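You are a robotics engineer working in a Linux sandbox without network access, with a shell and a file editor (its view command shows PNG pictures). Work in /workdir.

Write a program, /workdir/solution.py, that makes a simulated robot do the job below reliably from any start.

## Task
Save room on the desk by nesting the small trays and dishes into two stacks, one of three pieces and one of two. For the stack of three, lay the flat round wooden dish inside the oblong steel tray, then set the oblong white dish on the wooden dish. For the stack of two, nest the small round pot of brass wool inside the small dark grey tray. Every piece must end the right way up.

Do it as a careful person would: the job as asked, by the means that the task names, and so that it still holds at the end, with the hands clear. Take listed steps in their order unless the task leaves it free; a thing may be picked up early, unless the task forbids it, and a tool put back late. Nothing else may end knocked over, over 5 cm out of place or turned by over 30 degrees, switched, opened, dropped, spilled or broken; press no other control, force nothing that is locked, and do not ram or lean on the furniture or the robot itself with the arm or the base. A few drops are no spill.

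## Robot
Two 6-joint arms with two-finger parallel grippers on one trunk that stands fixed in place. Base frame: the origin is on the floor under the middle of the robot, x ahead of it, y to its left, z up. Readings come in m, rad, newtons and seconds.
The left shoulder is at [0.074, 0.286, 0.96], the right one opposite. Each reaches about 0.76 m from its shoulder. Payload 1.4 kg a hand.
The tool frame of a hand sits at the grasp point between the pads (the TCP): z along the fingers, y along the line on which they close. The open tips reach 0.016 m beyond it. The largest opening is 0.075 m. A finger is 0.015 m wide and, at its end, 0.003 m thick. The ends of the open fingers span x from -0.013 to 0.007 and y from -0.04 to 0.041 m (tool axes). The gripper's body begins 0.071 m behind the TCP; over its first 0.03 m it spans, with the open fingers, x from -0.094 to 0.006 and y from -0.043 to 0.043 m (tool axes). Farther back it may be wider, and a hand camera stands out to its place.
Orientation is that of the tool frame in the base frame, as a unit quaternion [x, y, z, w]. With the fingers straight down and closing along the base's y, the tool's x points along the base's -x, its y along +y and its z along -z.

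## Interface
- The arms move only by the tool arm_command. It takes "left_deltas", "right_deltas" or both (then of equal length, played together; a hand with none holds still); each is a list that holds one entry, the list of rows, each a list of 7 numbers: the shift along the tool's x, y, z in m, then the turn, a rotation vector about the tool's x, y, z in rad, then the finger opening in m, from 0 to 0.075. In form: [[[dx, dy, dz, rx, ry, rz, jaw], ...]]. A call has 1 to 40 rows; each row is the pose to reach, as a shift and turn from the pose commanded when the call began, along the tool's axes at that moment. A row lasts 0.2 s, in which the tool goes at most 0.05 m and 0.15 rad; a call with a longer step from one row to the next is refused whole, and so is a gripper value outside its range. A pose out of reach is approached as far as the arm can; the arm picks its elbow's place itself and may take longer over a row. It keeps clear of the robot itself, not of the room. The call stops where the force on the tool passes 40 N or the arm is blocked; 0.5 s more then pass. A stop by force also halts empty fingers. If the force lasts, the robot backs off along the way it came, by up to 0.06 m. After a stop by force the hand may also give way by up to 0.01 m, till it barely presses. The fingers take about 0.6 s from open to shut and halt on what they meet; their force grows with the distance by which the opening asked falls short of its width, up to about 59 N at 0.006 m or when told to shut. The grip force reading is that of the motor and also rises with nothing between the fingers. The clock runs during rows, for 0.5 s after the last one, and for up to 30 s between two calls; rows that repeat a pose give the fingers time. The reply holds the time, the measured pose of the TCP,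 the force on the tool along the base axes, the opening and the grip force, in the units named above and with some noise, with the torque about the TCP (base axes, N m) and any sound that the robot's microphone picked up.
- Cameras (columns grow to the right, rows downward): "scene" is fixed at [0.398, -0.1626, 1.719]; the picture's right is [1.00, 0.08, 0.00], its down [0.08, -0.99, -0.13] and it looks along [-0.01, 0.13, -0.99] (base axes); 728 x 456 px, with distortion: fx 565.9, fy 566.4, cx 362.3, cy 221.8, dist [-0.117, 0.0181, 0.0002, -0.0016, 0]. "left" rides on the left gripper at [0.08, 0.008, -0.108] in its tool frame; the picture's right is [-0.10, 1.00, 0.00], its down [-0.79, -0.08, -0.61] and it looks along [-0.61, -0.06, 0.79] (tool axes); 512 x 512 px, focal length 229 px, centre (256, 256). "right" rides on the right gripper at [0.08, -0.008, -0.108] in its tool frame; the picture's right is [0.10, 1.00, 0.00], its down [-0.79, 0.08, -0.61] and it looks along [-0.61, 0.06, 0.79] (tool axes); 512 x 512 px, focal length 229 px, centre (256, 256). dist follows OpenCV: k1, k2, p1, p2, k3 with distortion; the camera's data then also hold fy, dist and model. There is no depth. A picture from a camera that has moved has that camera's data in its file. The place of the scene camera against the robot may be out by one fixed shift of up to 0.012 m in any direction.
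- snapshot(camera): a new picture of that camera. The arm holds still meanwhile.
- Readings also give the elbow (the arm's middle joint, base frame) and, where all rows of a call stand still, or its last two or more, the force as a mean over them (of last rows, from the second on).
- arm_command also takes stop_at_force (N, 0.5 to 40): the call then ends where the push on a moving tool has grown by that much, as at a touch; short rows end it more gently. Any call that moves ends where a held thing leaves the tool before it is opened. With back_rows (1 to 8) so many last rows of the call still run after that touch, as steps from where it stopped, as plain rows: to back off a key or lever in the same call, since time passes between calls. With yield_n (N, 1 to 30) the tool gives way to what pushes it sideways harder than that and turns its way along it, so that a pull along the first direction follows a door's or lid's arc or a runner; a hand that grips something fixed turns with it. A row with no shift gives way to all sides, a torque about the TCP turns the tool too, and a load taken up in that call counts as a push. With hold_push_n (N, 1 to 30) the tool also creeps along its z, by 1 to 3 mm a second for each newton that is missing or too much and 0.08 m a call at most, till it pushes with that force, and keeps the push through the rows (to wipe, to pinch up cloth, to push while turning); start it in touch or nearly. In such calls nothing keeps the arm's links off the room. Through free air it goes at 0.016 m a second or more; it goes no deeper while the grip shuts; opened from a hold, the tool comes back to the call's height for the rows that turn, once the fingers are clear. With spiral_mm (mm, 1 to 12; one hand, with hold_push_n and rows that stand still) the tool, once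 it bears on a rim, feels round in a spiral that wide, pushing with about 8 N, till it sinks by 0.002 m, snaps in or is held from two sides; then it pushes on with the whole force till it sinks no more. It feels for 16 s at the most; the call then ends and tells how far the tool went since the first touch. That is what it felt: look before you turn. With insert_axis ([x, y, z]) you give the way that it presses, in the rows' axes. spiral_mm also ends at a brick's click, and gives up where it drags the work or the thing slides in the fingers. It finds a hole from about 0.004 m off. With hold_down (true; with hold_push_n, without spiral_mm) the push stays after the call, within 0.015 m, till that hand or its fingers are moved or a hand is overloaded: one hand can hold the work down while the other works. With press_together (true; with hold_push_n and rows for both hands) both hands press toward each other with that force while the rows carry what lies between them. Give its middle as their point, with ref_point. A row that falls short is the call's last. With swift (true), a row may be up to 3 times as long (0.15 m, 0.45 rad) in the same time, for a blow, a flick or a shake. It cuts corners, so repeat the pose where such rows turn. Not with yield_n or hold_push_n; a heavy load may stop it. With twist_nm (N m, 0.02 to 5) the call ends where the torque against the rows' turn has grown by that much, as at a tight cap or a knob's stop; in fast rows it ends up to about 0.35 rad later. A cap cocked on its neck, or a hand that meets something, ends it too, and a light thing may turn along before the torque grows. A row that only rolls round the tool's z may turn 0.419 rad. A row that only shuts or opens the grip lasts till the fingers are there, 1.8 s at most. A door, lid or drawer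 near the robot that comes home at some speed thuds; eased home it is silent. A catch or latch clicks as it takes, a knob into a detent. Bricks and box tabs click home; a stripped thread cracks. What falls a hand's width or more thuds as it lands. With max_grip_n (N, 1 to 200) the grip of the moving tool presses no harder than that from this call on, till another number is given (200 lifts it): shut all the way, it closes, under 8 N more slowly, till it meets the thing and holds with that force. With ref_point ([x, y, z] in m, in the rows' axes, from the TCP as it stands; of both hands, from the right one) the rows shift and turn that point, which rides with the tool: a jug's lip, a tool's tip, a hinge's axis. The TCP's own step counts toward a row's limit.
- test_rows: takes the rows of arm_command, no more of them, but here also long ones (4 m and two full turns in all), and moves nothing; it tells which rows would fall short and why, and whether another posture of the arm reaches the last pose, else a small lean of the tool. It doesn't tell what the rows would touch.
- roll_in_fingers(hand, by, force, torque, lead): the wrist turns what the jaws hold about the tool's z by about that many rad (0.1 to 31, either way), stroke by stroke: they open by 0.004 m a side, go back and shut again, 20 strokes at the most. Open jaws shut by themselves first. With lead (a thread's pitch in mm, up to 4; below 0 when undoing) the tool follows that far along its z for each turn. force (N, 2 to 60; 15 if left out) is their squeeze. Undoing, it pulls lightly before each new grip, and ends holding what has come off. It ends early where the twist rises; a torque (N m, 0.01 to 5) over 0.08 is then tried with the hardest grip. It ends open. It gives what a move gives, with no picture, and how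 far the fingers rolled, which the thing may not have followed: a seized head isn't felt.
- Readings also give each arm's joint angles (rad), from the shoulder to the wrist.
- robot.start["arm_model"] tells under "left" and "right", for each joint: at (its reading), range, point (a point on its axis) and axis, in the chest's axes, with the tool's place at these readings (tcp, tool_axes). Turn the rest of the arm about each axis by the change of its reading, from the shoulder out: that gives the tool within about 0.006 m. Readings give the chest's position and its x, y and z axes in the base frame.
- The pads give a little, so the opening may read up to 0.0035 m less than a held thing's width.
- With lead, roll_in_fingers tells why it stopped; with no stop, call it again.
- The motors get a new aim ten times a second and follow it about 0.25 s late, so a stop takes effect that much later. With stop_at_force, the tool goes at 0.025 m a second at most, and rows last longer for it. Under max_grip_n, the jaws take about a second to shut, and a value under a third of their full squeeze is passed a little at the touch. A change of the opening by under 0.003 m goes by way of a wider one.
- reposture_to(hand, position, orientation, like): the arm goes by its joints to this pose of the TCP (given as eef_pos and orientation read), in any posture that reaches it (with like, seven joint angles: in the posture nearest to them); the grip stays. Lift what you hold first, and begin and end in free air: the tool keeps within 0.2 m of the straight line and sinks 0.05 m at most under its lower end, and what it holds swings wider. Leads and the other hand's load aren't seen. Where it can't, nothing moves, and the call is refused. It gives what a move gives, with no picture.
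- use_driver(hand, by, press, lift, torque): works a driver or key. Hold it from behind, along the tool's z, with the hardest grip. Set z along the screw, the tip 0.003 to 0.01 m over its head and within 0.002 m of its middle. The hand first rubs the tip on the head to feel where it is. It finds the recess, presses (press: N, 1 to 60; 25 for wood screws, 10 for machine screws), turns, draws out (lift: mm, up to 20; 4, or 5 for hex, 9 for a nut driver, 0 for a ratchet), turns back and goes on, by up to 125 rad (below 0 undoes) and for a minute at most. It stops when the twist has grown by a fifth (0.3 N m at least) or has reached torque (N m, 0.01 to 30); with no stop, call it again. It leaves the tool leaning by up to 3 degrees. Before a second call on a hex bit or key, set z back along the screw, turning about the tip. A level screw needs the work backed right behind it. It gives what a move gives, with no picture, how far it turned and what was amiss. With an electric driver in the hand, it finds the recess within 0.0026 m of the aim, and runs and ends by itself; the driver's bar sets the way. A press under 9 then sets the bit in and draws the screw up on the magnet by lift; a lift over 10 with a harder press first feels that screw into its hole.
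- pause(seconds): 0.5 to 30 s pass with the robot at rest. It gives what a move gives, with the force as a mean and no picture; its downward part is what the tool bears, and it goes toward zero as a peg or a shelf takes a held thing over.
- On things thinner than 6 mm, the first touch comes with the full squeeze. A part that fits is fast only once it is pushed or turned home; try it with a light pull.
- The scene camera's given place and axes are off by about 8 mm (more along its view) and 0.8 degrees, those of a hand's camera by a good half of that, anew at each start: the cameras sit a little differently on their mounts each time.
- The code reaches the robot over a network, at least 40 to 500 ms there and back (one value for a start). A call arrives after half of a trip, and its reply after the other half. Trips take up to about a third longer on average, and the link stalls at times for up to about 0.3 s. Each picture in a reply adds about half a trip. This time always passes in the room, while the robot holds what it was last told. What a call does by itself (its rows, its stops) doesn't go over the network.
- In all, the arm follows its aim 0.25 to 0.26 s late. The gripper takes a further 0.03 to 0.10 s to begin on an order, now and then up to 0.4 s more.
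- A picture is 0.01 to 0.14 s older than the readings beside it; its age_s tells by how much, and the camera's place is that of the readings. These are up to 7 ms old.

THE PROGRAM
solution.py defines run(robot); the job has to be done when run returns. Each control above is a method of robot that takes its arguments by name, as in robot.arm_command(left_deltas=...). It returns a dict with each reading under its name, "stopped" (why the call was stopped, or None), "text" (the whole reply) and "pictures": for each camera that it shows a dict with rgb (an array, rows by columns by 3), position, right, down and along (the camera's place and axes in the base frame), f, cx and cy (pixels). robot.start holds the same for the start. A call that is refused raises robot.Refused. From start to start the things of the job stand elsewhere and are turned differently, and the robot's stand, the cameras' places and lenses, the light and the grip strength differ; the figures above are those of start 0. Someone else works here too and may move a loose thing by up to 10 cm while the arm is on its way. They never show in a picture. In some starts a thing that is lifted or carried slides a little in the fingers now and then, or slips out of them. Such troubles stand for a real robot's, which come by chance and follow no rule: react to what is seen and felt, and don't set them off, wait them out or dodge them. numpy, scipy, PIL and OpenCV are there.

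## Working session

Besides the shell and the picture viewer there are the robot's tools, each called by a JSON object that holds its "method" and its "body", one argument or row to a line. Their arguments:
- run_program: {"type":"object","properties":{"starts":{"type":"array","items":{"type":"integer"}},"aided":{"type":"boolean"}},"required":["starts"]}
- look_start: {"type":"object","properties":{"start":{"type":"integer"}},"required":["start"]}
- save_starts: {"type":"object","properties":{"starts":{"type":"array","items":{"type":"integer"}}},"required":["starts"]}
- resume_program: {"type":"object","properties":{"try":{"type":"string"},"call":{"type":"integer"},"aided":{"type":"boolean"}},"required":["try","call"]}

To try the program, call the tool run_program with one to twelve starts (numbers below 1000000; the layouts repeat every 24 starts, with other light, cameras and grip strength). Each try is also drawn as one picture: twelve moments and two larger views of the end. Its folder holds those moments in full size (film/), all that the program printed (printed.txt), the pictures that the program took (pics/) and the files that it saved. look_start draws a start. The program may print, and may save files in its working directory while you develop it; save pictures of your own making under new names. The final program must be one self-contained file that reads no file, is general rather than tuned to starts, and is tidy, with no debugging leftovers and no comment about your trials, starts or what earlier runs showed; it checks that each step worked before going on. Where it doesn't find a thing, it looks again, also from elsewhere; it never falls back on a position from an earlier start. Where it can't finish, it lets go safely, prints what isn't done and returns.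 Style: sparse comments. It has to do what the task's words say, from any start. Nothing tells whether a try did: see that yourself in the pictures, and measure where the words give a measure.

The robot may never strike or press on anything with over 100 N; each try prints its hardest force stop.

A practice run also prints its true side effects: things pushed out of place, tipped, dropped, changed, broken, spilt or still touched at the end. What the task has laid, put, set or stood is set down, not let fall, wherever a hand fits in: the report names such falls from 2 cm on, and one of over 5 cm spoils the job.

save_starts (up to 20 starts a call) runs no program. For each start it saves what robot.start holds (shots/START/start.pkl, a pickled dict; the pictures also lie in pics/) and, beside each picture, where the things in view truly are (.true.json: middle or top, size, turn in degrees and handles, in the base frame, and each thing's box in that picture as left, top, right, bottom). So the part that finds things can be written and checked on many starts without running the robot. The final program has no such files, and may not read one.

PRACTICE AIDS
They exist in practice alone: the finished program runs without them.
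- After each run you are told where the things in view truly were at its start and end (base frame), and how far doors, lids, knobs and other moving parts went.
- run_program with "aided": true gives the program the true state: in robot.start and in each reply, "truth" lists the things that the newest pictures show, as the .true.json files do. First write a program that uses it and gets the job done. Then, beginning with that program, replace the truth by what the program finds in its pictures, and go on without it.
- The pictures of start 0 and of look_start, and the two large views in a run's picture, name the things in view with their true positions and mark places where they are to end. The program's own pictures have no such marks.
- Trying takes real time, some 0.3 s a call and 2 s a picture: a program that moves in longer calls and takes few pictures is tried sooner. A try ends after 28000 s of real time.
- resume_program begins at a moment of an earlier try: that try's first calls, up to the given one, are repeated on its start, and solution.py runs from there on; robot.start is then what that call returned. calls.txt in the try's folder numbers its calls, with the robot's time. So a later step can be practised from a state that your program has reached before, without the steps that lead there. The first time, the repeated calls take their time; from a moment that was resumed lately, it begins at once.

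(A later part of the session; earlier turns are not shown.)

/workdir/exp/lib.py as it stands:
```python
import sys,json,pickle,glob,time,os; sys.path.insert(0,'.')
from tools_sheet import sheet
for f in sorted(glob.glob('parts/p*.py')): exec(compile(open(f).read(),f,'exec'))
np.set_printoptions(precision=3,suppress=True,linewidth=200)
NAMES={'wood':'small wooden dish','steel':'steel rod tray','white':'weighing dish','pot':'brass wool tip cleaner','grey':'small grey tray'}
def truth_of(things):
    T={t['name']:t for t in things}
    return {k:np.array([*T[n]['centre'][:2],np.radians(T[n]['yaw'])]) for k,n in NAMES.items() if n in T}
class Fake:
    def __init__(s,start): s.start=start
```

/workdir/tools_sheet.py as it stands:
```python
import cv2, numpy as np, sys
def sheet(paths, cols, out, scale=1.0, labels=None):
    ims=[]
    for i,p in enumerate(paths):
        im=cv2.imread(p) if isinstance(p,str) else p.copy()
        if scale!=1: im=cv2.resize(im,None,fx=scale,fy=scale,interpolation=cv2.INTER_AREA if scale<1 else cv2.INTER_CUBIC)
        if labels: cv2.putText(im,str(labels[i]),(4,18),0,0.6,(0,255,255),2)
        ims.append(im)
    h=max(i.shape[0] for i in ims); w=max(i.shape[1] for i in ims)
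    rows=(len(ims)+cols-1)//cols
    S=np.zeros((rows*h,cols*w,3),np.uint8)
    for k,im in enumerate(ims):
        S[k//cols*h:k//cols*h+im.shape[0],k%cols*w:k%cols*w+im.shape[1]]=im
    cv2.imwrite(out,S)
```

```bash
cd /workdir && cat parts/p2_arm.py parts/p3_track.py
```

```text
# One finger in tool axes, with y counted outward from its inner face.
FINGER_EDGES = (((0.006, 0.0020, 0.016), (0.006, 0.0071, -0.0123), 8),
                ((0.006, 0.0071, -0.0123), (0.006, 0.0187, -0.04), 16),
                ((0.006, 0.0004, 0.016), (-0.0073, 0.0004, 0.016), 2),
                ((-0.0073, 0.0004, 0.016), (-0.027, 0.0004, -0.010), 14),
                ((-0.027, 0.0004, -0.010), (-0.0357, 0.0004, -0.025), 6))
FINGER_HULLS = (np.array([[0.006, 0, 0.016], [-0.007, 0, 0.016], [0.006, 0.002, 0.016], [0.006, 0.007, -0.012],
                          [0.006, 0, -0.06], [-0.06, 0, -0.05]]),
                np.array([[0.006, 0.007, -0.012], [0.006, 0.023, -0.046], [0.006, 0.027, -0.06], [0.006, 0, -0.06],
                          [-0.03, 0, -0.012]]))
PALM = np.array([[x, y, z] for x in (0.008, -0.09) for y in (-0.062, 0.062) for z in (-0.056, -0.1)])
TIPS = np.array([[0.006, 0, 0.016], [-0.007, 0, 0.016]])
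PAD = np.array([0, 0, 0.012])


def both_fingers(points, opening):
    return [(np.array(points) + [0, opening / 2, 0]) * [1, side, 1] for side in (1, -1)]


def hand_axes(yaw, tilt):
    """Fingers down, then tilted toward the heading yaw; they close across that heading."""
    return rot(UP * yaw) @ rot([0, np.pi - tilt, 0])


def edge_tensor(view):
    gy, gx = np.gradient(cv2.GaussianBlur(view.log, (0, 0), 0.7), axis=(0, 1))
    tensor = np.dstack([(gx * gx).mean(2), (gx * gy).mean(2), (gy * gy).mean(2)])
    return tensor / (tensor[..., :1] + tensor[..., 2:] + 0.04 ** 2)


def find_mount(view, tensor, nominal):
    """The camera's pose in the tool frame, from the open fingers' edges, which stay put in all its pictures."""
    shares = [(np.arange(n)[:, None] + 0.7) / (n + 0.4) for _, _, n in FINGER_EDGES]
    points, ahead = (np.concatenate(both_fingers(np.concatenate(
        [np.add(a, np.subtract(b, a) * (t + extra)) for (a, b, _), t in zip(FINGER_EDGES, shares)]), OPEN))
        for extra in (0, 0.01))

    def project(local, twist):
        return view.pixels((local - nominal.p - twist[..., None, :3]) @ (rot(twist.reshape(-1, 6)[0, 3:]) @ nominal.R))

    def normals(twist):
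        along = project(ahead, twist) - project(points, twist)
        return along[..., ::-1] * [-1, 1] / np.linalg.norm(along, axis=-1, keepdims=True)

    def response(uv, n):
        t = cv2.remap(tensor, uv.astype(np.float32), None, cv2.INTER_LINEAR)
        return t[..., 0] * n[..., 0] ** 2 + 2 * t[..., 1] * n[..., 0] * n[..., 1] + t[..., 2] * n[..., 1] ** 2

    grid = np.arange(-0.015, 0.0151, 0.001)
    twists = np.stack(np.meshgrid(grid, grid, grid, 0, 0, 0), -1).reshape(-1, 6)
    twist = twists[np.argmax(response(project(points, twists), normals(twists)).mean(1))]
    stiffness = np.diag(np.repeat([0.005, 0.005], 3) ** -2.0)
    for reach in (3, 2, 1.5, 1.5, 1.5):
        uv, n = project(points, twist), normals(twist)
        shifts = np.arange(-reach - 1, reach + 1.01, 0.25)
        strength = np.maximum(response(uv[:, None] + n[:, None] * shifts[:, None], n[:, None]), 1e-3)
        strength /= 1.02 - strength
        weight = strength ** 3 * np.exp(-0.5 * (shifts / reach) ** 2)
        miss = weight @ shifts / weight.sum(1)
        rows = np.stack([((project(points, twist + 1e-5 * e) - uv) * n).sum(1) for e in np.eye(6)], 1) * 1e5
        weight = np.minimum(strength.max(1), 1) ** 2 / (0.5 + miss ** 2)
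        twist = twist + np.linalg.solve(stiffness + rows.T @ (rows * weight[:, None]),
                                        rows.T @ (weight * miss) - stiffness @ twist)
    return nominal.moved(twist)


class Arm:
    """One arm. Its poses are true ones: the readings, corrected by the errors that its camera reveals."""

    ERROR_SPREAD = np.repeat([0.015, 0.015, 0.0015, 0.02, 0.005, 0.035], 3)  # joints; twists in tool and in base axes
    STRAIGHTEST = 0.3
    PLAY = np.array([0.003, 0.010, 0.005, 0.005, 0.005, 0.004])

    def __init__(self, robot, side):
        self.robot, self.side = robot, side
        model, chest = robot.start["arm_model"][side], np.array(robot.start["chest position"])
        self.real = np.linalg.norm(model["axis"], axis=1) > 0.5
        self.rest, self.limits, self.points, axes = (np.array(model[key])[self.real]
                                                     for key in ("at", "range", "point", "axis"))
        self.points += chest
        self.axes = axes / np.linalg.norm(axes, axis=1, keepdims=True)
        self.rest_pose = Pose(model["tcp"] + chest, nearest_rotation(np.array(model["tool_axes"]).T))
        self.error = np.zeros(len(self.ERROR_SPREAD))
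        self.read(robot.start)
        self.aim, self.sag, self.play, self.jaw = self.q, np.zeros(6), self.PLAY.copy(), OPEN
        view = View(robot.start["pictures"][side])
        self.mount = self.nominal_mount = self.reading.inverse() @ view.pose
        self.finger_edges = [edge_tensor(view)]
        self.held, self.grip, self.travel = None, None, 0.0

    def read(self, reply):
        def value(name):
            return np.array(reply[f"{self.side}_{name}"], float)

        self.reading = Pose(value("eef_pos"), Rotation.from_quat(value("orientation")).as_matrix())
        self.q, self.opening = value("joint angles")[self.real], float(value("opening"))

    def chain(self, q):
        """The tool's pose, and each joint's place and axis."""
        link, points, axes = Pose(np.zeros(3), np.eye(3)), [], []
        for point, axis, turn in zip(self.points, self.axes, rot(self.axes * (q - self.rest)[:, None])):
            points.append(link.place(point))
            axes.append(link.R @ axis)
            link = link @ Pose(point - turn @ point, turn)
        return link @ self.rest_pose, np.array(points), np.array(axes)

    @property
    def tool_offset(self):
        return self.chain(self.q)[0].inverse() @ self.reading @ Pose(self.error[6:9], rot(self.error[9:12]))

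    @property
    def pose(self):
        return (self.chain(self.q + self.error[:6])[0] @ self.tool_offset).moved(self.error[12:])

    def error_effect(self):
        """The tool's twist for a change of each error."""
        tool, points, axes = self.chain(self.q + self.error[:6])
        return np.hstack([np.r_[np.cross(axes, tool.p - points).T, axes.T], block_diag(tool.R, tool.R), np.eye(6)])

    def joints_for(self, target, margin=0.0):
        """Joint readings that bring the tool nearest to a pose, and whether it gets there."""
        goal = target.moved(-self.error[12:]) @ self.tool_offset.inverse()
        low, high = self.limits[:, 0] + margin, self.limits[:, 1] - margin
        low[2] = self.STRAIGHTEST + 2 * margin
        q = self.rest.copy()
        for _ in range(40):
            tool, points, axes = self.chain(q + self.error[:6])
            miss = tool.twist_to(goal) * [1, 1, 1, 0.1, 0.1, 0.1]
            if np.linalg.norm(miss) < 5e-5:
                return q, True
            slope = np.r_[np.cross(axes, tool.p - points).T, 0.1 * axes.T]
            for _ in range(2):
                step = np.linalg.solve(slope.T @ slope + 1e-5 * np.eye(6), slope.T @ miss)
                slope = slope * ~((q <= low) & (step < 0) | (q >= high) & (step > 0))
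            before, q = q, np.clip(q + step * 0.5 / max(np.abs(step).max(), 0.5), low, high)
            if np.abs(q - before).max() < 1e-4:
                break
        return q, False

    def command(self, rows, **options):
        reply = self.robot.arm_command(**{self.side + "_deltas": [np.array(rows).tolist()]}, **options)
        self.read(reply)
        return reply["stopped"]

    def move(self, target, step=0.03, free=True):
        """Go straight to a pose, aiming past it by the joints' play; in free air, learn that play."""
        goal = self.joints_for(target)[0]
        way = np.clip((goal - self.q) / 0.004, -1, 1)
        aim = goal + self.sag + self.play * way
        (start, _, axes), end = self.chain(self.aim), self.chain(aim)[0]
        shift, turn = (end.p - start.p) @ start.R, rotvec(start.R.T @ end.R)
        if np.linalg.norm(turn) > 1.5 and (start.R @ turn)[2] * ((aim - self.aim) @ axes)[2] < 0:
            turn *= 1 - 2 * np.pi / np.linalg.norm(turn)  # the wrist has to go the long way round
        count = min(int(max(np.linalg.norm(shift) / step, np.linalg.norm(turn) / 0.1)) + 1, 39)
        stopped = self.command([[*np.r_[shift, turn] * min(i / count, 1), self.jaw] for i in range(1, count + 2)])
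        self.travel += np.linalg.norm(shift) + 0.2 * np.linalg.norm(turn)
        self.aim, miss = aim, goal - self.q
        if stopped or (free and np.abs(miss).max() > 0.04):
            self.aim = self.q + self.sag
        elif free:
            self.sag = self.sag + 0.4 * miss
            self.play = np.clip(self.play + 0.25 * miss * way, 0.3 * self.PLAY, 2 * self.PLAY)
        if stopped:
            raise Setback(f"the {self.side} arm was stopped ({stopped})")

    def settle(self, target, sideways=0.0015):
        for _ in range(4):
            self.move(target, step=0.01)
            miss = self.pose.twist_to(target)
            if np.hypot(*miss[:2]) < sideways and abs(miss[2]) < 0.003:
                break

    def descend(self, target, press=0.005):
        """Go down to a pose or onto what lies in the way, aiming deeper where friction holds the arm up."""
        extra = 0.0
        for _ in range(3):
            self.move(target.raised(-extra), step=0.008, free=False)
            short = self.pose.p[2] - target.p[2]
            if short < 0.0012 or extra >= press:
                break
            extra = min(extra + short, press)

    def set_jaw(self, opening):
        self.jaw = opening
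        self.command([[0] * 6 + [opening]] * 2)

    def view(self):
        view = View(self.robot.snapshot(camera=self.side)["pictures"][self.side])
        if self.opening > OPEN - 0.001 and len(self.finger_edges) < 5:
            self.finger_edges.append(edge_tensor(view))
            self.mount = find_mount(view, np.mean(self.finger_edges, 0), self.nominal_mount)
        view.pose = self.pose @ self.mount
        for part in [PALM] + [f for points in FINGER_HULLS for f in both_fingers(points, self.opening)]:
            view.free *= view.shadow(self.pose.place(part))
        return view

    def links(self):
        """Rough hulls of the arm, which hide the desk from above."""
        tool, points, _ = self.chain(self.q)
        box = np.array([[x, y, z] for x in (-1, 1) for y in (-1, 1) for z in (-1, 1)])
        bones = [np.r_[a + 0.04 * box, b + 0.04 * box] for a, b in zip(points[1:], points[2:])]
        return bones + [tool.place(box * [0.11, 0.06, 0.055] + [0.01, 0, -0.115]),
                        tool.place(box * [0.03, 0.06, 0.04] + [-0.015, 0, -0.02])]


def variance(*spreads):
    return np.diag(np.concatenate(spreads) ** 2)


class Tracker:
    """One Kalman filter over the errors of both arms, of the scene camera and of each piece's pose."""

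    SLID = variance([0.02, 0.02, 0.0002, 0.002, 0.002, 0.2])
    LOOSE = variance([0.006] * 3, [0.08] * 3)
    LEEWAY = variance([0.004, 0.004, 0.001, 0.01, 0.01, 0.05])
    JITTER = variance([0.0002] * 3, [0.0015] * 3)
    SURE = {kind: 0.4 if kind == "wood" else 0.55 for kind in SHAPES}
    DRIFT = variance([0] * 12, [0.0015] * 3, [0.003] * 3)

    def __init__(self, robot, arms):
        self.robot, self.arms = robot, arms
        blocks = {side: variance(arm.ERROR_SPREAD) for side, arm in arms.items()}
        blocks["scene"] = variance([0.009, 0.009, 0.012], [0.012] * 3)
        blocks.update({kind: self.SLID for kind in SHAPES})
        ends = np.cumsum([len(block) for block in blocks.values()])
        self.slots = {name: slice(end - len(blocks[name]), end) for name, end in zip(blocks, ends)}
        self.cov = block_diag(*blocks.values())
        self.scene_error = np.zeros(6)
        self.poses, self.handled = {}, set()

    def holder(self, kind):
        return next((arm for arm in self.arms.values() if arm.held == kind), None)

    def pose(self, kind):
        arm = self.holder(kind)
        return arm.pose @ arm.grip if arm else self.poses[kind]

    def put(self, kind, pose, cov):
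        slot = self.slots[kind]
        self.poses[kind], self.cov[slot], self.cov[:, slot] = pose, 0, 0
        self.cov[slot, slot] = cov

    def view(self, camera):
        if camera == "scene":
            view = View(self.robot.snapshot(camera="scene")["pictures"]["scene"])
            view.pose = view.pose.moved(self.scene_error)
            for arm in self.arms.values():
                for link in arm.links():
                    view.free *= view.shadow(link)
        else:
            arm, slot = self.arms[camera], self.slots[camera]
            view = arm.view()
            self.cov[slot, slot] += self.DRIFT * min(0.2 + arm.travel / 0.04, 3)
            arm.travel = 0.0
        view.find_desk_colour()
        return view

    def mask(self, view, kind):
        """Leaves out what the other pieces hide of this one."""
        mask, top = 1, self.pose(kind).p[2] + SHAPES[kind].height
        for other in self.poses:
            pose = self.pose(other)
            around = outline_distance(other, *pose.inverse().place(self.pose(kind).p)[:2]) < 0
            below = self.pose(kind).p[2] > pose.p[2]
            corners = hull(other, pose)
            ahead = ((corners - view.pose.p) @ view.pose.R[:, 2]).min() > 0.01
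            if other != kind and ahead and corners[:, 2].max() > top and not (around and below):
                mask = mask * view.shadow(corners, 1)
        return mask

    def share_in_view(self, view, kind, mask):
        points = outline(kind, self.pose(kind))[0]
        rays = points - view.pose.p
        steep = -rays[:, 2] > 0.25 * np.linalg.norm(rays, axis=1)
        return (view.sample(view.project(points)[None], mask)[1][0] & steep & (rays @ view.pose.R[:, 2] > 0.02)).mean()

    def effects(self, camera, view, kinds):
        """The twists of the camera and of these pieces for a change of the state, and their covariance."""
        effects = np.zeros((6 + 6 * len(kinds), len(self.cov)))
        arm = self.arms.get(camera)
        effects[:6, self.slots[camera]] = twist_at(view.pose.p - arm.pose.p) @ arm.error_effect() if arm else np.eye(6)
        for i, kind in enumerate(kinds, 1):
            rows, holder = slice(6 * i, 6 * i + 6), self.holder(kind)
            effects[rows, self.slots[kind]] = np.eye(6)
            if holder:
                reach = self.pose(kind).p - holder.pose.p
                effects[rows, self.slots[holder.side]] = twist_at(reach) @ holder.error_effect()
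        return effects, effects @ self.cov @ effects.T + block_diag(*[self.JITTER] * (1 + len(kinds)))

    def match_nearby(self, camera, view, kind, mask):
        pose = self.pose(kind)
        ray = pose.p - view.pose.p
        relative = np.c_[-twist_at(ray), np.eye(6)]
        spread = np.sqrt(np.diag(relative @ self.effects(camera, view, [kind])[1] @ relative.T))
        radius = min(0.04, 0.01 + 3 * spread[:2].max() + 2 * spread[2] * np.hypot(*ray[:2]) / -ray[2])
        turns, sizes = min(int(spread[5] / 0.015) + 1, 4), min(int(2.2 * spread[2] / -ray[2] / 0.03 + 0.5), 3)
        return search(view, kind, pose.p, radius, pose.yaw + 0.045 * np.arange(-turns, turns + 1),
                      1 + 0.03 * np.arange(-sizes, sizes + 1), mask)

    def measure(self, camera, view, matches, masks):
        """Fit the matched pieces, leaving out those that the picture does not bear out."""
        while matches:
            poses = {kind: self.pose(kind) for kind in matches}
            prior = self.effects(camera, view, list(matches))[1] + block_diag(0 * self.LEEWAY, *[self.LEEWAY] * len(poses))
            result = fit(view, poses, prior, matches, masks)
            good = [kind for kind in matches if result.quality[kind] > self.SURE[kind]]
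            if len(good) == len(matches):
                return result
            matches = {kind: matches[kind] for kind in good}
        return None

    def absorb(self, camera, view, result):
        kinds = list(result.quality)

        def agreement(extra=0):
            prior = self.effects(camera, view, kinds)[1] + extra
            return result.evidence @ np.linalg.solve(result.information + np.linalg.inv(prior), result.evidence)

        for _ in kinds:
            gain, kind, cov = max(((agreement(block_diag(0 * cov, *[cov * (k == kind) for k in kinds])) - toll, kind, cov)
                                   for kind in kinds for cov, toll in ((self.SLID, 16), (self.LOOSE + self.SLID, 45))),
                                  key=lambda option: option[0])
            if gain < agreement():
                break
            self.cov[self.slots[kind], self.slots[kind]] += cov
        effects, prior = self.effects(camera, view, kinds)
        after = np.linalg.inv(result.information + np.linalg.inv(prior))
        gain = self.cov @ effects.T @ np.linalg.inv(prior)
        change = gain @ after @ result.evidence
        self.cov = self.cov - gain @ (prior - after) @ gain.T
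        self.cov = (self.cov + self.cov.T) / 2
        self.scene_error += change[self.slots["scene"]]
        for kind in self.poses:
            arm = self.holder(kind)
            if arm:
                arm.grip = arm.pose.inverse() @ self.pose(kind).moved(change[self.slots[kind]])
            else:
                self.poses[kind] = self.poses[kind].moved(change[self.slots[kind]])
        for side, arm in self.arms.items():
            arm.error += change[self.slots[side]]
        view.pose = view.pose.moved(effects[:6] @ change)

    def aligned(self, kind, match):
        """The match, turned to the nearest of the yaws at which the piece looks the same."""
        yaw = self.pose(kind).yaw
        turn = 0 if is_round(kind) else wrap(match.pose.yaw - yaw, np.pi)
        return match._replace(pose=upright(*match.pose.p, yaw + turn))

    def look(self, camera, watched=(), sought=()):
        """Take a picture, update all estimates and return the pieces seen.

        Watched pieces count even when largely hidden; sought ones are looked for farther off as well.
        """
        view = self.view(camera)
        masks = {kind: self.mask(view, kind) for kind in self.poses}
        matches = {}
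        for kind in self.poses:
            if self.holder(kind):
                self.put(kind, self.pose(kind), self.LOOSE / 4)
            share, wanted = self.share_in_view(view, kind, masks[kind]), kind in watched or kind in sought
            near = camera == "scene" or np.linalg.norm(self.pose(kind).p - view.pose.p) < 0.45
            if near and share > (0.25 if wanted else 0.6):
                match = self.match_nearby(camera, view, kind, masks[kind])
                if match.score > 0.2 * share:
                    matches[kind] = self.aligned(kind, match)
                elif kind in watched:
                    matches[kind] = Match(0.0, self.pose(kind), 1.0)
        result = self.measure(camera, view, matches, masks)
        seen = list(result.quality) if result else []
        if result:
            self.absorb(camera, view, result)
        for kind in sought:
            if kind not in seen and self.seek(camera, view, kind, seen):
                seen.append(kind)
        return seen

    def seek(self, camera, view, kind, seen):
        """Search widely for a piece, away from the pieces already seen."""
        before, cov = self.poses.get(kind), self.cov.copy()
        wide = camera == "scene" or before is None
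        centre, radius = ([0.47, -0.03], 0.38) if wide else (before.p[:2], 0.125)
        mask = 1
        for other in seen:
            if SHAPES[other].length < SHAPES[kind].length or self.holder(other) or not is_round(kind):
                mask = mask * view.shadow(hull(other, self.pose(other)), 0)
        match = search(view, kind, np.r_[centre, DESK], radius, mask=mask)
        if match.score > 0.25:
            self.put(kind, match.pose, self.SLID + self.LOOSE * (kind in self.handled))
            result = self.measure(camera, view, {kind: match}, {kind: mask})
            if result and result.quality[kind] > self.SURE[kind] + 0.1:
                self.absorb(camera, view, result)
                return True
        self.cov = cov
        self.poses.pop(kind, None)
        if before is not None:
            self.poses[kind] = before
        return False
```

```bash
cd /workdir && cat parts/p4_job.py parts/p5_job.py
```

```text
STEPS = {"wood": "steel", "white": "steel", "pot": "grey"}
TIP_HEIGHT = {"wood": -0.002, "white": 0.0065, "pot": 0.008}
HELD_WIDTH = {"wood": (0.050, 0.061), "white": (0.0008, 0.0045), "pot": (0.048, 0.059)}
FLOOR = 0.004
TRIES = 7
PARKED = {"left": Pose([0.3, 0.42, 1.0], hand_axes(0.3, 0)), "right": Pose([0.3, -0.45, 0.98], hand_axes(-0.3, 0))}
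VANTAGES = (("left", 0.38, 0.12), ("right", 0.38, -0.18), ("right", 0.5, -0.02), ("left", 0.26, 0.0))
SWINGS = np.radians([0, -15, 15, -35, 35, -60, 60])

Plan = namedtuple("Plan", "cost arm grip style")


def grip_on(kind, yaw, tilt, wall):
    """A piece's pose in the tool frame: round ones are held across, the white dish by one long wall."""
    axes, s = hand_axes(yaw, tilt), SHAPES[kind]
    p = [0, wall * (s.width - s.wall) / 2, 0] - axes @ PAD
    p[2] = TIP_HEIGHT[kind] - (TIPS @ axes.T)[:, 2].min()
    return Pose(p, axes).inverse()


def jaw_for(kind):
    return OPEN if is_round(kind) else 0.03


def backed(pose, distance):
    """Drawn back, half along the fingers and half upward."""
    return Pose(pose.p + distance * (UP - pose.R[:, 2]) / 2, pose.R)


def beside(pose, distance):
    return Pose(pose.p + distance * pose.R[:, 1], pose.R)


def shifted(kind, before, after):
    change = before.twist_to(after)
    return np.linalg.norm(change[:2]) > 0.012 or (not is_round(kind) and abs(wrap(change[5], np.pi)) > 0.1)


class Planner:
    """Chooses the arm and the grip from where the pieces stand."""

    def __init__(self, arms, tracker):
        self.arms, self.tracker = arms, tracker
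        self.failed = Counter()

    def seat(self, kind, grip, turn):
        """Where a piece comes to rest in its tray.

        The white dish is a touch longer than the tray's opening: the end under the hand camera goes down
        onto the wooden dish and the other end lies on the rim.
        """
        tray = self.tracker.pose(STEPS[kind])
        middle = upright(*tray.p[:2], DESK, tray.yaw + turn)
        if is_round(kind):
            return middle.raised(FLOOR)
        end, wall = np.sign(grip.R[0, 0]), np.sign(grip.inverse().p[1])
        return middle @ Pose([-0.0055 * end, -0.0005 * wall, 0.0143], rot([0, 0.105 * end, 0]))

    def crowding(self, tool, opening, kinds):
        """How far the fingers and the camera come within a safe margin of these pieces' walls."""
        edge = np.array([np.add(a, np.subtract(b, a) * t) for a, b, _ in FINGER_EDGES for t in (0, 0.25, 0.5, 0.75)])
        points = tool.place(np.vstack(both_fingers(edge, opening) + [[[0.1, y, -0.095] for y in (-0.03, 0, 0.03)]]))
        worst = 0.0
        for kind in kinds:
            x, y, z = self.tracker.pose(kind).inverse().place(points).T
            s = SHAPES[kind]
            gap = np.maximum(np.abs(outline_distance(kind, x, y) + s.wall / 2) - s.wall / 2, z - s.height)
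            worst = max(worst, 0.008 - gap.min())
        return worst

    @staticmethod
    def strain(arm, tool, margin=0.04):
        """A cost for reaching down to a pose; infinite where the arm can't."""
        costs = []
        for pose in (tool, tool.raised(0.05)):
            q, reached = arm.joints_for(pose, margin)
            if not reached or pose.place(np.array([0.11, 0, -0.11]))[0] < 0.2:
                return np.inf
            room = np.minimum(q - arm.limits[:, 0], arm.limits[:, 1] - q).min()
            costs.append(ramp(q[2], 0.8, 0.35) + ramp(room, 0.25, 0) + 0.1 * abs(q[5]) + 0.2 * abs(q[4] - np.pi / 2))
        return max(costs)

    def bearing(self, arm, kind):
        """The heading from the shoulder to a piece, in the piece's axes."""
        pose = self.tracker.pose(kind)
        return np.arctan2(*(pose.p - arm.points[0])[1::-1]) - pose.yaw

    def best_turn(self, arm, kind, grip, margin=0.04):
        """The cost of putting a piece so held in its tray, and its turn against the tray."""
        def cost(turn):
            tool = self.seat(kind, grip, turn) @ grip.inverse()
            tight = self.crowding(tool, SHAPES[kind].width, [STEPS[kind]]) if is_round(kind) else 0
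            return self.strain(arm, tool, margin) + 60 * tight

        heading = grip.inverse().yaw + np.pi
        turns = self.bearing(arm, STEPS[kind]) + SWINGS - heading if is_round(kind) else (0, np.pi)
        return min((cost(turn), turn) for turn in turns)

    def best_plan(self, kind):
        piece, plans = self.tracker.pose(kind), []
        others = [other for other in self.tracker.poses if other != kind]
        for arm in self.arms.values():
            if is_round(kind):
                families = [(self.bearing(arm, kind) + SWINGS, 0)]
            else:
                families = [([yaw], wall) for yaw in (0, np.pi) for wall in (-1, 1)]
            for tilt in np.radians([-15, 0, 8, 15, 22, 28, 34, 40, 46]):
                for family, (yaws, wall) in enumerate(families):
                    def pick_cost(yaw):
                        tool = piece @ grip_on(kind, yaw, tilt, wall).inverse()
                        return self.strain(arm, tool) + 200 * self.crowding(tool, jaw_for(kind), others)

                    cost, yaw = min((pick_cost(yaw), yaw) for yaw in yaws)
                    if cost < np.inf:
                        grip, style = grip_on(kind, yaw, tilt, wall), (kind, arm.side, tilt, family)
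                        cost += self.best_turn(arm, kind, grip)[0] + 1.5 * abs(tilt) + 2 * tilt ** 2
                        plans.append(Plan(cost + 0.3 * self.failed[style], arm, grip, style))
        plans = [plan for plan in plans if plan.cost < np.inf]
        if not plans:
            raise Setback(f"neither arm can take the {SHAPES[kind].name} to its tray")
        return min(plans, key=lambda plan: plan.cost)

    def carry_height(self, kind):
        """Low, yet clear of the pieces on the way."""
        way, tops = np.linspace(self.tracker.pose(kind).p, self.tracker.pose(STEPS[kind]).p, 20), [DESK + 0.022]
        for other, pose in self.tracker.poses.items():
            gap = outline_distance(other, *pose.inverse().place(way).T[:2]).min() - SHAPES[kind].length / 2
            if other != kind and gap < 0.015:
                tops.append(hull(other, pose)[:, 2].max())
        return max(tops) + 0.011


class Job:
    def __init__(self, robot):
        self.arms = {side: Arm(robot, side) for side in PARKED}
        self.tracker = Tracker(robot, self.arms)
        self.planner = Planner(self.arms, self.tracker)
        self.troubles = (Setback, robot.Refused)
        self.done = {}
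        self.taken = self.lifted = None

    def park(self, arm):
        if np.linalg.norm(arm.pose.p - PARKED[arm.side].p) > 0.05:
            arm.move(PARKED[arm.side], step=0.045)

    def in_tray_axes(self, kind):
        tray = self.tracker.pose(STEPS[kind])
        return upright(*tray.p[:2], DESK, tray.yaw).inverse() @ self.tracker.pose(kind)

    def over_tray(self, kind):
        known = kind in self.tracker.poses and STEPS[kind] in self.tracker.poses
        return known and outline_distance(STEPS[kind], *self.in_tray_axes(kind).p[:2]) < 0

    def seated(self, kind):
        pose, tray = self.in_tray_axes(kind), STEPS[kind]
        if is_round(kind):
            inside = outline_distance(tray, *outline(kind, pose)[0].T[:2]).max() < -0.001
            return inside and np.hypot(*pose.p[:2]) < 0.013 and pose.p[2] < FLOOR + 0.005 and pose.lean < 0.16
        low, high = sorted((pose.place(np.array([[x, -0.03, 0], [x, 0.03, 0]])) for x in (-0.055, 0.055)),
                           key=lambda end: end[:, 2].sum())
        inside = outline_distance(tray, low[:, 0], low[:, 1]).max() < 0
        return inside and abs(pose.p[1]) < 0.007 and low[:, 2].max() < 0.0145 < high[:, 2].min()

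    def locate(self, kinds, watched=()):
        """Find pieces from above, else with the hand cameras; those not found are forgotten."""
        seen = self.tracker.look("scene", watched, kinds)
        for side, x, y in VANTAGES:
            missing = [kind for kind in kinds if kind not in seen]
            if missing:
                for kind in missing:
                    self.tracker.poses.pop(kind, None)
                self.arms[side].move(Pose([x, y, DESK + 0.17], hand_axes(0, 0.4)), step=0.045)
                seen += self.tracker.look(side, sought=missing)
                self.park(self.arms[side])
        return seen

    def survey(self):
        """Find the pieces with the arms out of the way, and reopen steps whose piece has since been moved."""
        poses = self.tracker.poses
        for arm in self.arms.values():
            self.park(arm)
        if not self.over_tray("white"):
            self.locate(["pot", "white", "steel", "grey"])
        elif "steel" not in self.locate(["pot", "white", "grey"], ["steel"]) and "white" in poses:
            if shifted("steel", poses["steel"], poses["white"]):
                self.tracker.put("steel", upright(*poses["white"].p[:2], DESK, poses["white"].yaw), Tracker.SLID)
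        covered = "wood" in self.done and self.over_tray("white")
        if not covered:
            self.locate(["wood"])
        for kind in list(self.done):
            if not (kind == "wood" and covered) and (kind not in poses or shifted(kind, self.done[kind], poses[kind])):
                del self.done[kind]

    def approach(self, kind, plan):
        """Bring the open fingers to their grip; False if the piece is moved meanwhile."""
        arm, planned = plan.arm, self.tracker.pose(kind)

        def grasp():
            return self.tracker.pose(kind) @ plan.grip.inverse()

        def still_there():
            if kind not in self.tracker.look(arm.side, sought=[kind]):
                raise Setback(f"the {SHAPES[kind].name} is not in sight")
            return not shifted(kind, planned, self.tracker.pose(kind))

        for distance, arm.jaw in ((0.15, OPEN), (0.08, OPEN), (0.035, jaw_for(kind))):
            arm.move(backed(grasp(), distance))
            if not still_there():
                return False
        for _ in range(4):
            arm.settle(backed(grasp(), 0.02), sideways=0.002)
            arm.descend(grasp())
            if not still_there():
                return False
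            miss = arm.pose.twist_to(grasp())
            across = miss[:3] @ arm.pose.R[:, 1]
            if abs(across) < 0.004 and np.linalg.norm(miss[:2] - across * arm.pose.R[:2, 1]) < 0.003 and miss[2] > -0.003:
                return True
        raise Setback(f"the fingers do not get round the {SHAPES[kind].name}")

    @staticmethod
    def holds(arm, kind):
        return HELD_WIDTH[kind][0] < arm.opening < HELD_WIDTH[kind][1]

    def watch(self, arm, *others, sought=()):
        """Look at the held piece, which may have slid in the fingers."""
        kind = arm.held
        if not self.holds(arm, kind):
            raise Setback(f"the {SHAPES[kind].name} slipped out")
        seen = self.tracker.look(arm.side, [kind, *others], sought)
        if kind not in seen:
            raise Setback(f"the {SHAPES[kind].name} does not sit in the fingers as it should")
        return seen

    def pick(self, kind):
        for _ in range(4):
            plan = self.planner.best_plan(kind)
            arm = plan.arm
            for other in self.arms.values():
                if other is not arm:
                    self.park(other)
            self.planner.failed[plan.style] += 1
            if self.approach(kind, plan):
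                break
            self.planner.failed[plan.style] -= 1
            arm.move(backed(arm.pose, np.clip(DESK + 0.15 - arm.pose.p[2], 0, 0.1)))
            self.tracker.look(arm.side, sought=[kind])
        else:
            raise Setback(f"the {SHAPES[kind].name} keeps moving")
        self.tracker.handled.add(kind)
        arm.set_jaw(0.0)
        if not self.holds(arm, kind):
            raise Setback(f"the fingers did not close on the {SHAPES[kind].name}")
        piece = self.tracker.pose(kind)
        lift = self.planner.carry_height(kind) - hull(kind, piece)[:, 2].min()
        self.taken, self.lifted = arm.pose, arm.pose.raised(lift)
        arm.held, arm.grip = kind, arm.pose.inverse() @ piece
        arm.move(self.lifted, step=0.015)
        self.watch(arm)
        return arm

    def carry(self, arm):
        """Bring the held piece to where the hand camera sees its tray; returns its turn against the tray."""
        kind, tray = arm.held, STEPS[arm.held]
        contents = ["wood"] if kind == "white" and "wood" in self.tracker.poses else []
        for _ in range(4):
            cost, turn = self.planner.best_turn(arm, kind, arm.grip, margin=0.01)
            if cost == np.inf:
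                raise Setback(f"the {SHAPES[tray].name} is out of reach with this grip")
            expected, seat = self.tracker.pose(tray), self.planner.seat(kind, arm.grip, turn)
            tool = seat.raised(self.planner.carry_height(kind) - hull(kind, seat)[:, 2].min()) @ arm.grip.inverse()
            if kind == "white":
                views = [beside(tool, aside * np.sign(arm.grip.p[1])) for aside in (0.06, -0.075, 0.03, 0)]
                tool = next((view for view in views if self.planner.strain(arm, view, 0.01) < np.inf), tool)
            arm.move(tool)
            if tray not in self.watch(arm, sought=contents + [tray]) and tray not in self.tracker.look("scene", sought=[tray]):
                del self.tracker.poses[tray]
                raise Setback(f"the {SHAPES[tray].name} is not in sight")
            if not shifted(tray, expected, self.tracker.pose(tray)):
                if contents and not self.seated("wood"):
                    del self.done["wood"]
                    raise Setback("the wooden dish has left the middle of its tray")
                return turn
        raise Setback(f"the {SHAPES[tray].name} keeps moving")

    def place(self, arm, turn):
        kind, tray = arm.held, STEPS[arm.held]
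        rim = DESK + SHAPES[tray].height - hull(kind, self.planner.seat(kind, arm.grip, turn))[:, 2].min()
        tolerance = 0.002 if kind == "white" else 0.0025

        def tool(above):
            return self.planner.seat(kind, arm.grip, turn).raised(above) @ arm.grip.inverse()

        def hover(above):
            for _ in range(4):
                arm.settle(tool(above))
                self.watch(arm, tray)
                miss = self.tracker.pose(kind).twist_to(tool(above) @ arm.grip)
                if np.hypot(*miss[:2]) < tolerance and np.abs(miss[3:] * [1, 1, kind == "white"]).max() < 0.03:
                    return

        for _ in range(3):
            arm.move(tool(rim + 0.011), step=0.02)
            self.watch(arm, tray)
            hover(rim + 0.004)
            if kind == "white":
                arm.move(tool(0.006), step=0.006, free=False)
                self.watch(arm, tray)
            arm.descend(tool(-0.001), press=0.004)
            self.watch(arm, tray)
            if self.seated(kind):
                return
            arm.move(arm.pose.raised(max(tool(rim + 0.008).p[2] - arm.pose.p[2], 0.005)), step=0.015)
        raise Setback(f"the {SHAPES[kind].name} does not go into the {SHAPES[tray].name}")

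    def let_go(self, arm):
        """Open just enough to come free, rise, then open fully."""
        if arm.held:
            self.tracker.put(arm.held, self.tracker.pose(arm.held), Tracker.LOOSE)
            arm.held = None
        if arm.jaw == 0:
            arm.set_jaw(min(arm.opening + 0.008, OPEN))
        if arm.pose.p[2] < DESK + 0.12:
            arm.move(arm.pose.raised(0.035), step=0.015)
            arm.jaw = OPEN
            arm.move(backed(arm.pose, 0.05))
        arm.jaw = OPEN

    def check(self, arm, kind):
        """Look at a piece in its tray from two sides, and note its step as done if it sits well."""
        start, sightings = arm.pose, 0
        for aside in (0, 0.05, -0.05):
            if sightings < 2:
                arm.move(beside(start, aside))
                sightings += kind in self.tracker.look(arm.side, [kind, STEPS[kind]])
        if sightings and self.seated(kind):
            self.done[kind] = self.tracker.pose(kind)
        return kind in self.done

    def nest(self, kind):
        for needed in (kind, STEPS[kind]):
            if needed not in self.tracker.poses:
                raise Setback(f"the {SHAPES[needed].name} is nowhere in sight")
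        if self.over_tray(kind):
            plan = self.planner.best_plan(kind)
            self.tracker.put(kind, self.tracker.pose(kind), Tracker.LOOSE)
            plan.arm.move(backed(self.tracker.pose(kind) @ plan.grip.inverse(), 0.1))
            if self.check(plan.arm, kind):
                return
        arm = self.pick(kind)
        self.place(arm, self.carry(arm))
        self.let_go(arm)
        if kind == "white":
            self.tracker.poses.pop("wood", None)
        if not self.check(arm, kind):
            raise Setback(f"the {SHAPES[kind].name} does not sit well")

    def recover(self):
        """Put a held piece back where it was taken, and lift the hands clear."""
        for arm in self.arms.values():
            with suppress(*self.troubles):
                if arm.held and arm.opening > HELD_WIDTH[arm.held][0]:
                    arm.move(arm.pose.raised(self.lifted.p[2] - arm.pose.p[2]), step=0.015)
                    arm.move(self.lifted)
                    arm.descend(self.taken)
            with suppress(*self.troubles):
                self.let_go(arm)

    def next_step(self, tries):
        return next((kind for kind in STEPS if kind not in self.done and tries[kind] < TRIES
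                     and (kind != "white" or "wood" in self.done)), None)


def run(robot):
    job, tries = Job(robot), Counter()
    for _ in range(len(STEPS) * TRIES + 4):
        try:
            job.survey()
            kind = job.next_step(tries)
            if kind is None:
                break
            tries[kind] += 1
            job.nest(kind)
        except job.troubles as trouble:
            print(f"Setback: {trouble}.")
            job.recover()
    for kind, tray in STEPS.items():
        if kind not in job.done:
            print(f"Not done: the {SHAPES[kind].name} is not nested in the {SHAPES[tray].name}.")
    if len(job.done) == len(STEPS):
        print("Both stacks are done.")
```

```bash
cd /workdir && cat exp/dev.py; cat exp/rp.py; cat tl.sh; cat vs.py; ls exp; ls
```

```text
# ---- development wrapper ----
import pickle, os, time, traceback
NAMES={'wood':'small wooden dish','steel':'steel rod tray','white':'weighing dish','pot':'brass wool tip cleaner','grey':'small grey tray'}
DEV=dict(n=0,calls=[],truth={},quality={},view=None,rgb=None,last=None)
def say(*a): print('%3d'%DEV['n'],*a,file=open('say.txt','a'))
def mm(v): return '('+','.join('%.1f'%(x*1e3) for x in v)+')'
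def dg(v): return '('+','.join('%.1f'%np.degrees(x) for x in v)+')'
class Recorder:
    def __init__(s,robot): s.robot=robot; s.start=robot.start; s.Refused=robot.Refused; s.note(robot.start)
    def note(s,r):
        if r.get('pictures'): DEV['truth']={k:t for t in r.get('truth',[]) for k,n in NAMES.items() if t['name']==n}
    def __getattr__(s,name):
        def call(**kw):
            r=getattr(s.robot,name)(**kw); DEV['n']+=1; DEV['calls'].append((name,kw,r)); s.note(r)
            if name=='snapshot': DEV['rgb']=r['pictures'][kw['camera']]['rgb']
            if name=='arm_command':
                DEV['last']=r
                if r['stopped']: say('STOPPED',r['stopped'])
                for k in r:
                    if 'sound' in k or 'short' in k or 'hear' in k: say('NOTE',k,r[k])
            return r
        return call
def _wrap(cls,name,after=None,before=None):
    f=getattr(cls,name)
    def g(*a,**k):
        if before: before(*a,**k)
        r=f(*a,**k)
        if after: after(r,*a,**k)
        return r
    setattr(cls,name,g)
def _moved(r,arm,target,*a,**k):
    m=target.twist_to(arm.pose); L=DEV['last']
    say('  move',arm.side[0],'to',mm(target.p-UP*DESK),'err',mm(m[:3]),dg(m[3:]),'F',L[arm.side+'_force'],'open %.1f'%(arm.opening*1e3),'' if k.get('free',True) else 'contact')
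_wrap(Arm,'move',_moved)
_wrap(Arm,'set_jaw',lambda r,arm,o,*a,**k: say('  jaw',arm.side[0],'%.1f'%(o*1e3),'-> %.1f'%(arm.opening*1e3),DEV['last'][arm.side+'_finger_force'],'F',DEV['last'][arm.side+'_force'],'z %.1f'%((arm.pose.p[2]-DESK)*1e3)))
_wrap(Tracker,'view',lambda r,*a: (DEV.update(view=r),DEV['quality'].clear()))
_wrap(Tracker,'absorb',lambda r,tr,c,v,res: DEV['quality'].update(res.quality))
def _looked(seen,tr,camera,watched=(),sought=()):
    wanted=list(watched)+list(sought)
    v=DEV['view']; im=(255*(DEV['rgb'][...,::-1]/255.)**0.7).astype('uint8'); im=cv2.resize(im,None,fx=2,fy=2,interpolation=cv2.INTER_CUBIC)
    for k in tr.poses:
        P=outline(k,tr.pose(k),v.pose.p)[0]
        if ((P-v.pose.p)@v.pose.R[:,2]).min()>0.02:
            for u in (v.project(P)+0.5)*2-0.5:
                if np.abs(u).max()<3000: cv2.circle(im,np.round(u).astype(int),1,(0,255,0) if k in seen else (0,0,255),-1)
    cv2.imwrite('v%03d_%s.jpg'%(DEV['n'],camera[0]),im)
    out=[]
    for k in SHAPES:
        t=DEV['truth'].get(k)
        if k in seen and (k in wanted or tr.holder(k) or tr.pose(k).p[2]>DESK+0.001):
            p=tr.pose(k); s='%s q%.2f z%.1f l%.1f'%(k,DEV['quality'].get(k,0),(p.p[2]-DESK)*1e3,np.degrees(p.lean))
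            if t: s+=' e'+mm(p.place(UP*SHAPES[k].height/2)-t['centre'])+('' if is_round(k) else '%.1f'%np.degrees(wrap(p.yaw-np.radians(t['yaw']),np.pi)))+' T%s'%t['tilt']
            if tr.holder(k): s+=' grip'+mm(tr.holder(k).grip.p)
            out.append(s)
        elif k in seen: out.append(k)
        elif k in wanted: out.append(k+' MISSING')
    say('look',camera[0],'|'.join(out))
def _pre(tr,camera,watched=(),sought=()):
    P=lambda p: None if p is None else (p.p.copy(),p.R.copy())
    DEV.setdefault('looks',[]).append(dict(n=DEV['n']+1,camera=camera,watched=list(watched),sought=list(sought),handled=set(tr.handled),cov=tr.cov.copy(),scene=tr.scene_error.copy(),poses={k:P(p) for k,p in tr.poses.items()},
        arms={s:dict(q=x.q,opening=x.opening,held=x.held,travel=x.travel,error=x.error.copy(),reading=P(x.reading),grip=P(x.grip),mount=P(x.mount)) for s,x in tr.arms.items()}))
_wrap(Tracker,'look',_looked,_pre)
def _plan(p,pl,kind):
    g=p.grip.inverse(); say('PLAN',kind,p.arm.side,'tilt %.0f'%np.degrees(p.style[2]),'family',p.style[3],'cost %.2f'%p.cost)
_wrap(Planner,'best_plan',_plan)
def _seated(r,job,kind):
    p=job.in_tray_axes(kind); T=DEV['truth']; s=''
    if kind in T and STEPS[kind] in T:
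        a,b=T[kind],T[STEPS[kind]]; s='true '+mm(upright(*b['centre'][:2],DESK,np.radians(b['yaw'])).inverse().place(np.array(a['centre'])-UP*SHAPES[kind].height/2))+' tilt %s'%a['tilt']
    say('SEATED' if r else 'UNSEATED',kind,mm(p.p),dg(p.R[2,:2]),'' if is_round(kind) else 'yaw %.1f'%np.degrees(wrap(p.yaw,np.pi)),s)
_wrap(Job,'seated',_seated)
_print=print
def print(*a,**k):
    if 'file' not in k: say('PRINT',*a)
    _print(*a,**k)
_run=run
def run(robot):
    try: _run(Recorder(robot))
    except Exception: say(traceback.format_exc()); print(traceback.format_exc()[-300:])
    finally: pickle.dump(dict(start=robot.start,calls=DEV['calls'],looks=DEV.get('looks')),open('rec.pkl','wb'))
# replay looks: rp.py run first last [code]
exec(open('exp/lib.py').read())
Q={}; TW=[]
_abs=Tracker.absorb
def absorb(s,c,v,r): Q.update(r.quality); TW.append(r.twist[:6]); _abs(s,c,v,r)
Tracker.absorb=absorb
D=pickle.load(open(glob.glob('runs/'+sys.argv[1]+'*/rec.pkl')[0],'rb')); rb=Fake(D['start']); first,last=int(sys.argv[2]),int(sys.argv[3]); EXTRA=[]; SHOW=[]; BOX=(100,50,420,400); SCALE=0.5; FITS=[]
_fit=fit
def fit(view,poses,prior,matches,masks):
    r=_fit(view,poses,prior,matches,masks); FITS.append((view,view.pose,poses,masks,matches,r)); return r
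if len(sys.argv)>4: exec(sys.argv[4])
arms={s:Arm(rb,s) for s in('left','right')}; tr=Tracker(rb,arms); started=False; ims=[]
for L in D['looks']:
    if not first<=L['n']<=last: continue
    if not started:
        tr.cov=L['cov'].copy(); tr.scene_error=L['scene'].copy(); tr.poses={k:Pose(*p) for k,p in L['poses'].items()}
    for s,a in arms.items():
        x=L['arms'][s]
        a.travel=x.get('travel',0.03)
        if not started: a.error=x['error'].copy(); a.finger_edges=[0]*9
        a.q,a.opening,a.reading,a.mount=x['q'],x['opening'],Pose(*x['reading']),Pose(*D['looks'][-1]['arms'][s]['mount'])
        if a.held and not x['held']: k=a.held; a.held=None; tr.put(k,Pose(*L['poses'][k]),Tracker.LOOSE)
        if x['held'] and not a.held: a.held,a.grip=x['held'],Pose(*x['grip'])
    started=True; r=D['calls'][L['n']-1][2]; rb.snapshot=lambda camera: r; Q.clear(); TW.clear(); FITS.clear(); c=L['camera']; T={k:t for t in r.get('truth',[]) for k,n in NAMES.items() if t['name']==n}; t=time.time()
    before=arms[c].pose if c in arms else None
    L['wanted']=L.get('wanted') or L.get('watched',[])+L.get('sought',[]); tr.handled=L.get('handled',set())
    for k in list(tr.poses):
        if k not in L['poses']: del tr.poses[k]
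    seen=tr.look(c,L.get('watched',L['wanted'])+[k for k in EXTRA if k in tr.poses],L.get('sought',[]))
    def err(k): return '' if k not in T else '(%.1f,%.1f,%.1f%s)'%(*((tr.pose(k).place(UP*SHAPES[k].height/2)-T[k]['centre'])*1e3),'' if is_round(k) else ',%.1f'%np.degrees(wrap(tr.pose(k).yaw-np.radians(T[k]['yaw']),np.pi)))
    d=before.twist_to(arms[c].pose) if before else np.zeros(6)
    print(L['n'],c[0],'%.1fs'%(time.time()-t),(d[:3]*1e3).round(1),np.degrees(d[3:]).round(1),' '.join('%s %.2f%s'%(k[:2],Q[k],err(k)) for k in seen),'MISS' if set(L['wanted'])-set(seen) else '')
    if L['n'] in SHOW and FITS:
        v,p0,poses,masks,matches,res=FITS[0]; v.pose=p0.moved(res.twist[:6]); K=4
        im=cv2.resize((255*(r['pictures'][c]['rgb'][...,::-1]/255.)**0.7).astype('uint8'),None,fx=K,fy=K,interpolation=cv2.INTER_CUBIC)
        print('   first fit',{k:(round(q,2),round(matches[k].score,2),matches[k].scale) for k,q in res.quality.items()},(res.twist.reshape(-1,6)*1e3).round(1).tolist())
        for i,k in enumerate(poses,1):
            P=poses[k].moved(res.twist[6*i:6*i+6]); px=lambda u: np.round((u+0.5)*K-0.5).astype(int)
            for u in v.project(outline(k,P,v.pose.p)[0]): cv2.circle(im,px(u),2,(255,128,0),-1)
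            pts,tg,ac,st=find_edges(v,k,P,2,masks[k])
            for u,w,a in zip(tg,st,v.project(pts)): cv2.circle(im,px(u),3,(0,255,0) if w>0.5 and np.linalg.norm(u-a)<1.2 else (0,0,255),-1)
        ims.append((im[BOX[1]*K:BOX[3]*K,BOX[0]*K:BOX[2]*K],str(L['n'])))
if 0:
  for s,a in arms.items(): print(s,np.degrees(a.error[:6]).round(1),(a.error[6:9]*1e3).round(1),np.degrees(a.error[9:12]).round(1),(a.error[12:]*1e3).round(1))
if ims: sheet([i for i,_ in ims],min(3,len(ims)),'viz/a.jpg',SCALE,[l for _,l in ims])
#!/bin/sh
# tl.sh run from to
awk -v a=${2:-0} -v b=${3:-9999} '($1+0>=a && $1+0<=b) || $1 !~ /^[0-9]+$/' $(ls -d runs/$1* | tail -1)/say.txt | sed "s/'name': '[a-z ]*', //g; s/'size': \[[^]]*\], //g; s/, 'box': \[[^]]*\]//g; s/'//g; s/foot_top_z/z/g; s/centre: //g" | cut -c1-${W:-210}
import sys,glob,cv2
sys.path.insert(0,'.')
from tools_sheet import sheet
# usage: vs.py run n n n ... [-c x0,y0,x1,y1] [-k cols] [-s scale]
a=sys.argv[1:]; opt={'-c':'0,200,1024,800','-k':'2','-s':'0.6'}
for k in list(opt):
    if k in a: i=a.index(k); opt[k]=a[i+1]; del a[i:i+2]
x0,y0,x1,y1=map(int,opt['-c'].split(',')); ims=[];lab=[]; run=None
for n in a:
    if ':' in n: run,n=n.split(':')
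    f=glob.glob(f'runs/{run}*/v{int(n):03d}_*.jpg')[0]; im=cv2.imread(f)
    ims.append(cv2.resize(im,(x1-x0,y1-y0),interpolation=cv2.INTER_AREA) if f.endswith('_s.jpg') else im[y0:y1,x0:x1]); lab.append(f[5:-4])
sheet(ims,int(opt['-k']),'viz/a.jpg',float(opt['-s']),lab)
base.py
d1.py
dev.py
e1.py
e2.py
e3.py
e4.py
f1.py
f2.py
f3.py
f4.py
fmodel.pkl
fsets.pkl
geo.py
h1.py
jt.py
k1.py
k2.py
k3.py
kdata.pkl
kin.py
lib.py
m1.py
m2.py
m3.py
nm.py
ob.py
pl.py
rp.py
sh.py
t1.py
t2.py
t5.py
t6.py
t7.py
v.py
x1.py
x2.py
build.sh
exp
parts
parts_ctx2
parts_v0
pics
runs
shots
solution.py
start0
tl.sh
tools_sheet.py
viz
vs.py
```

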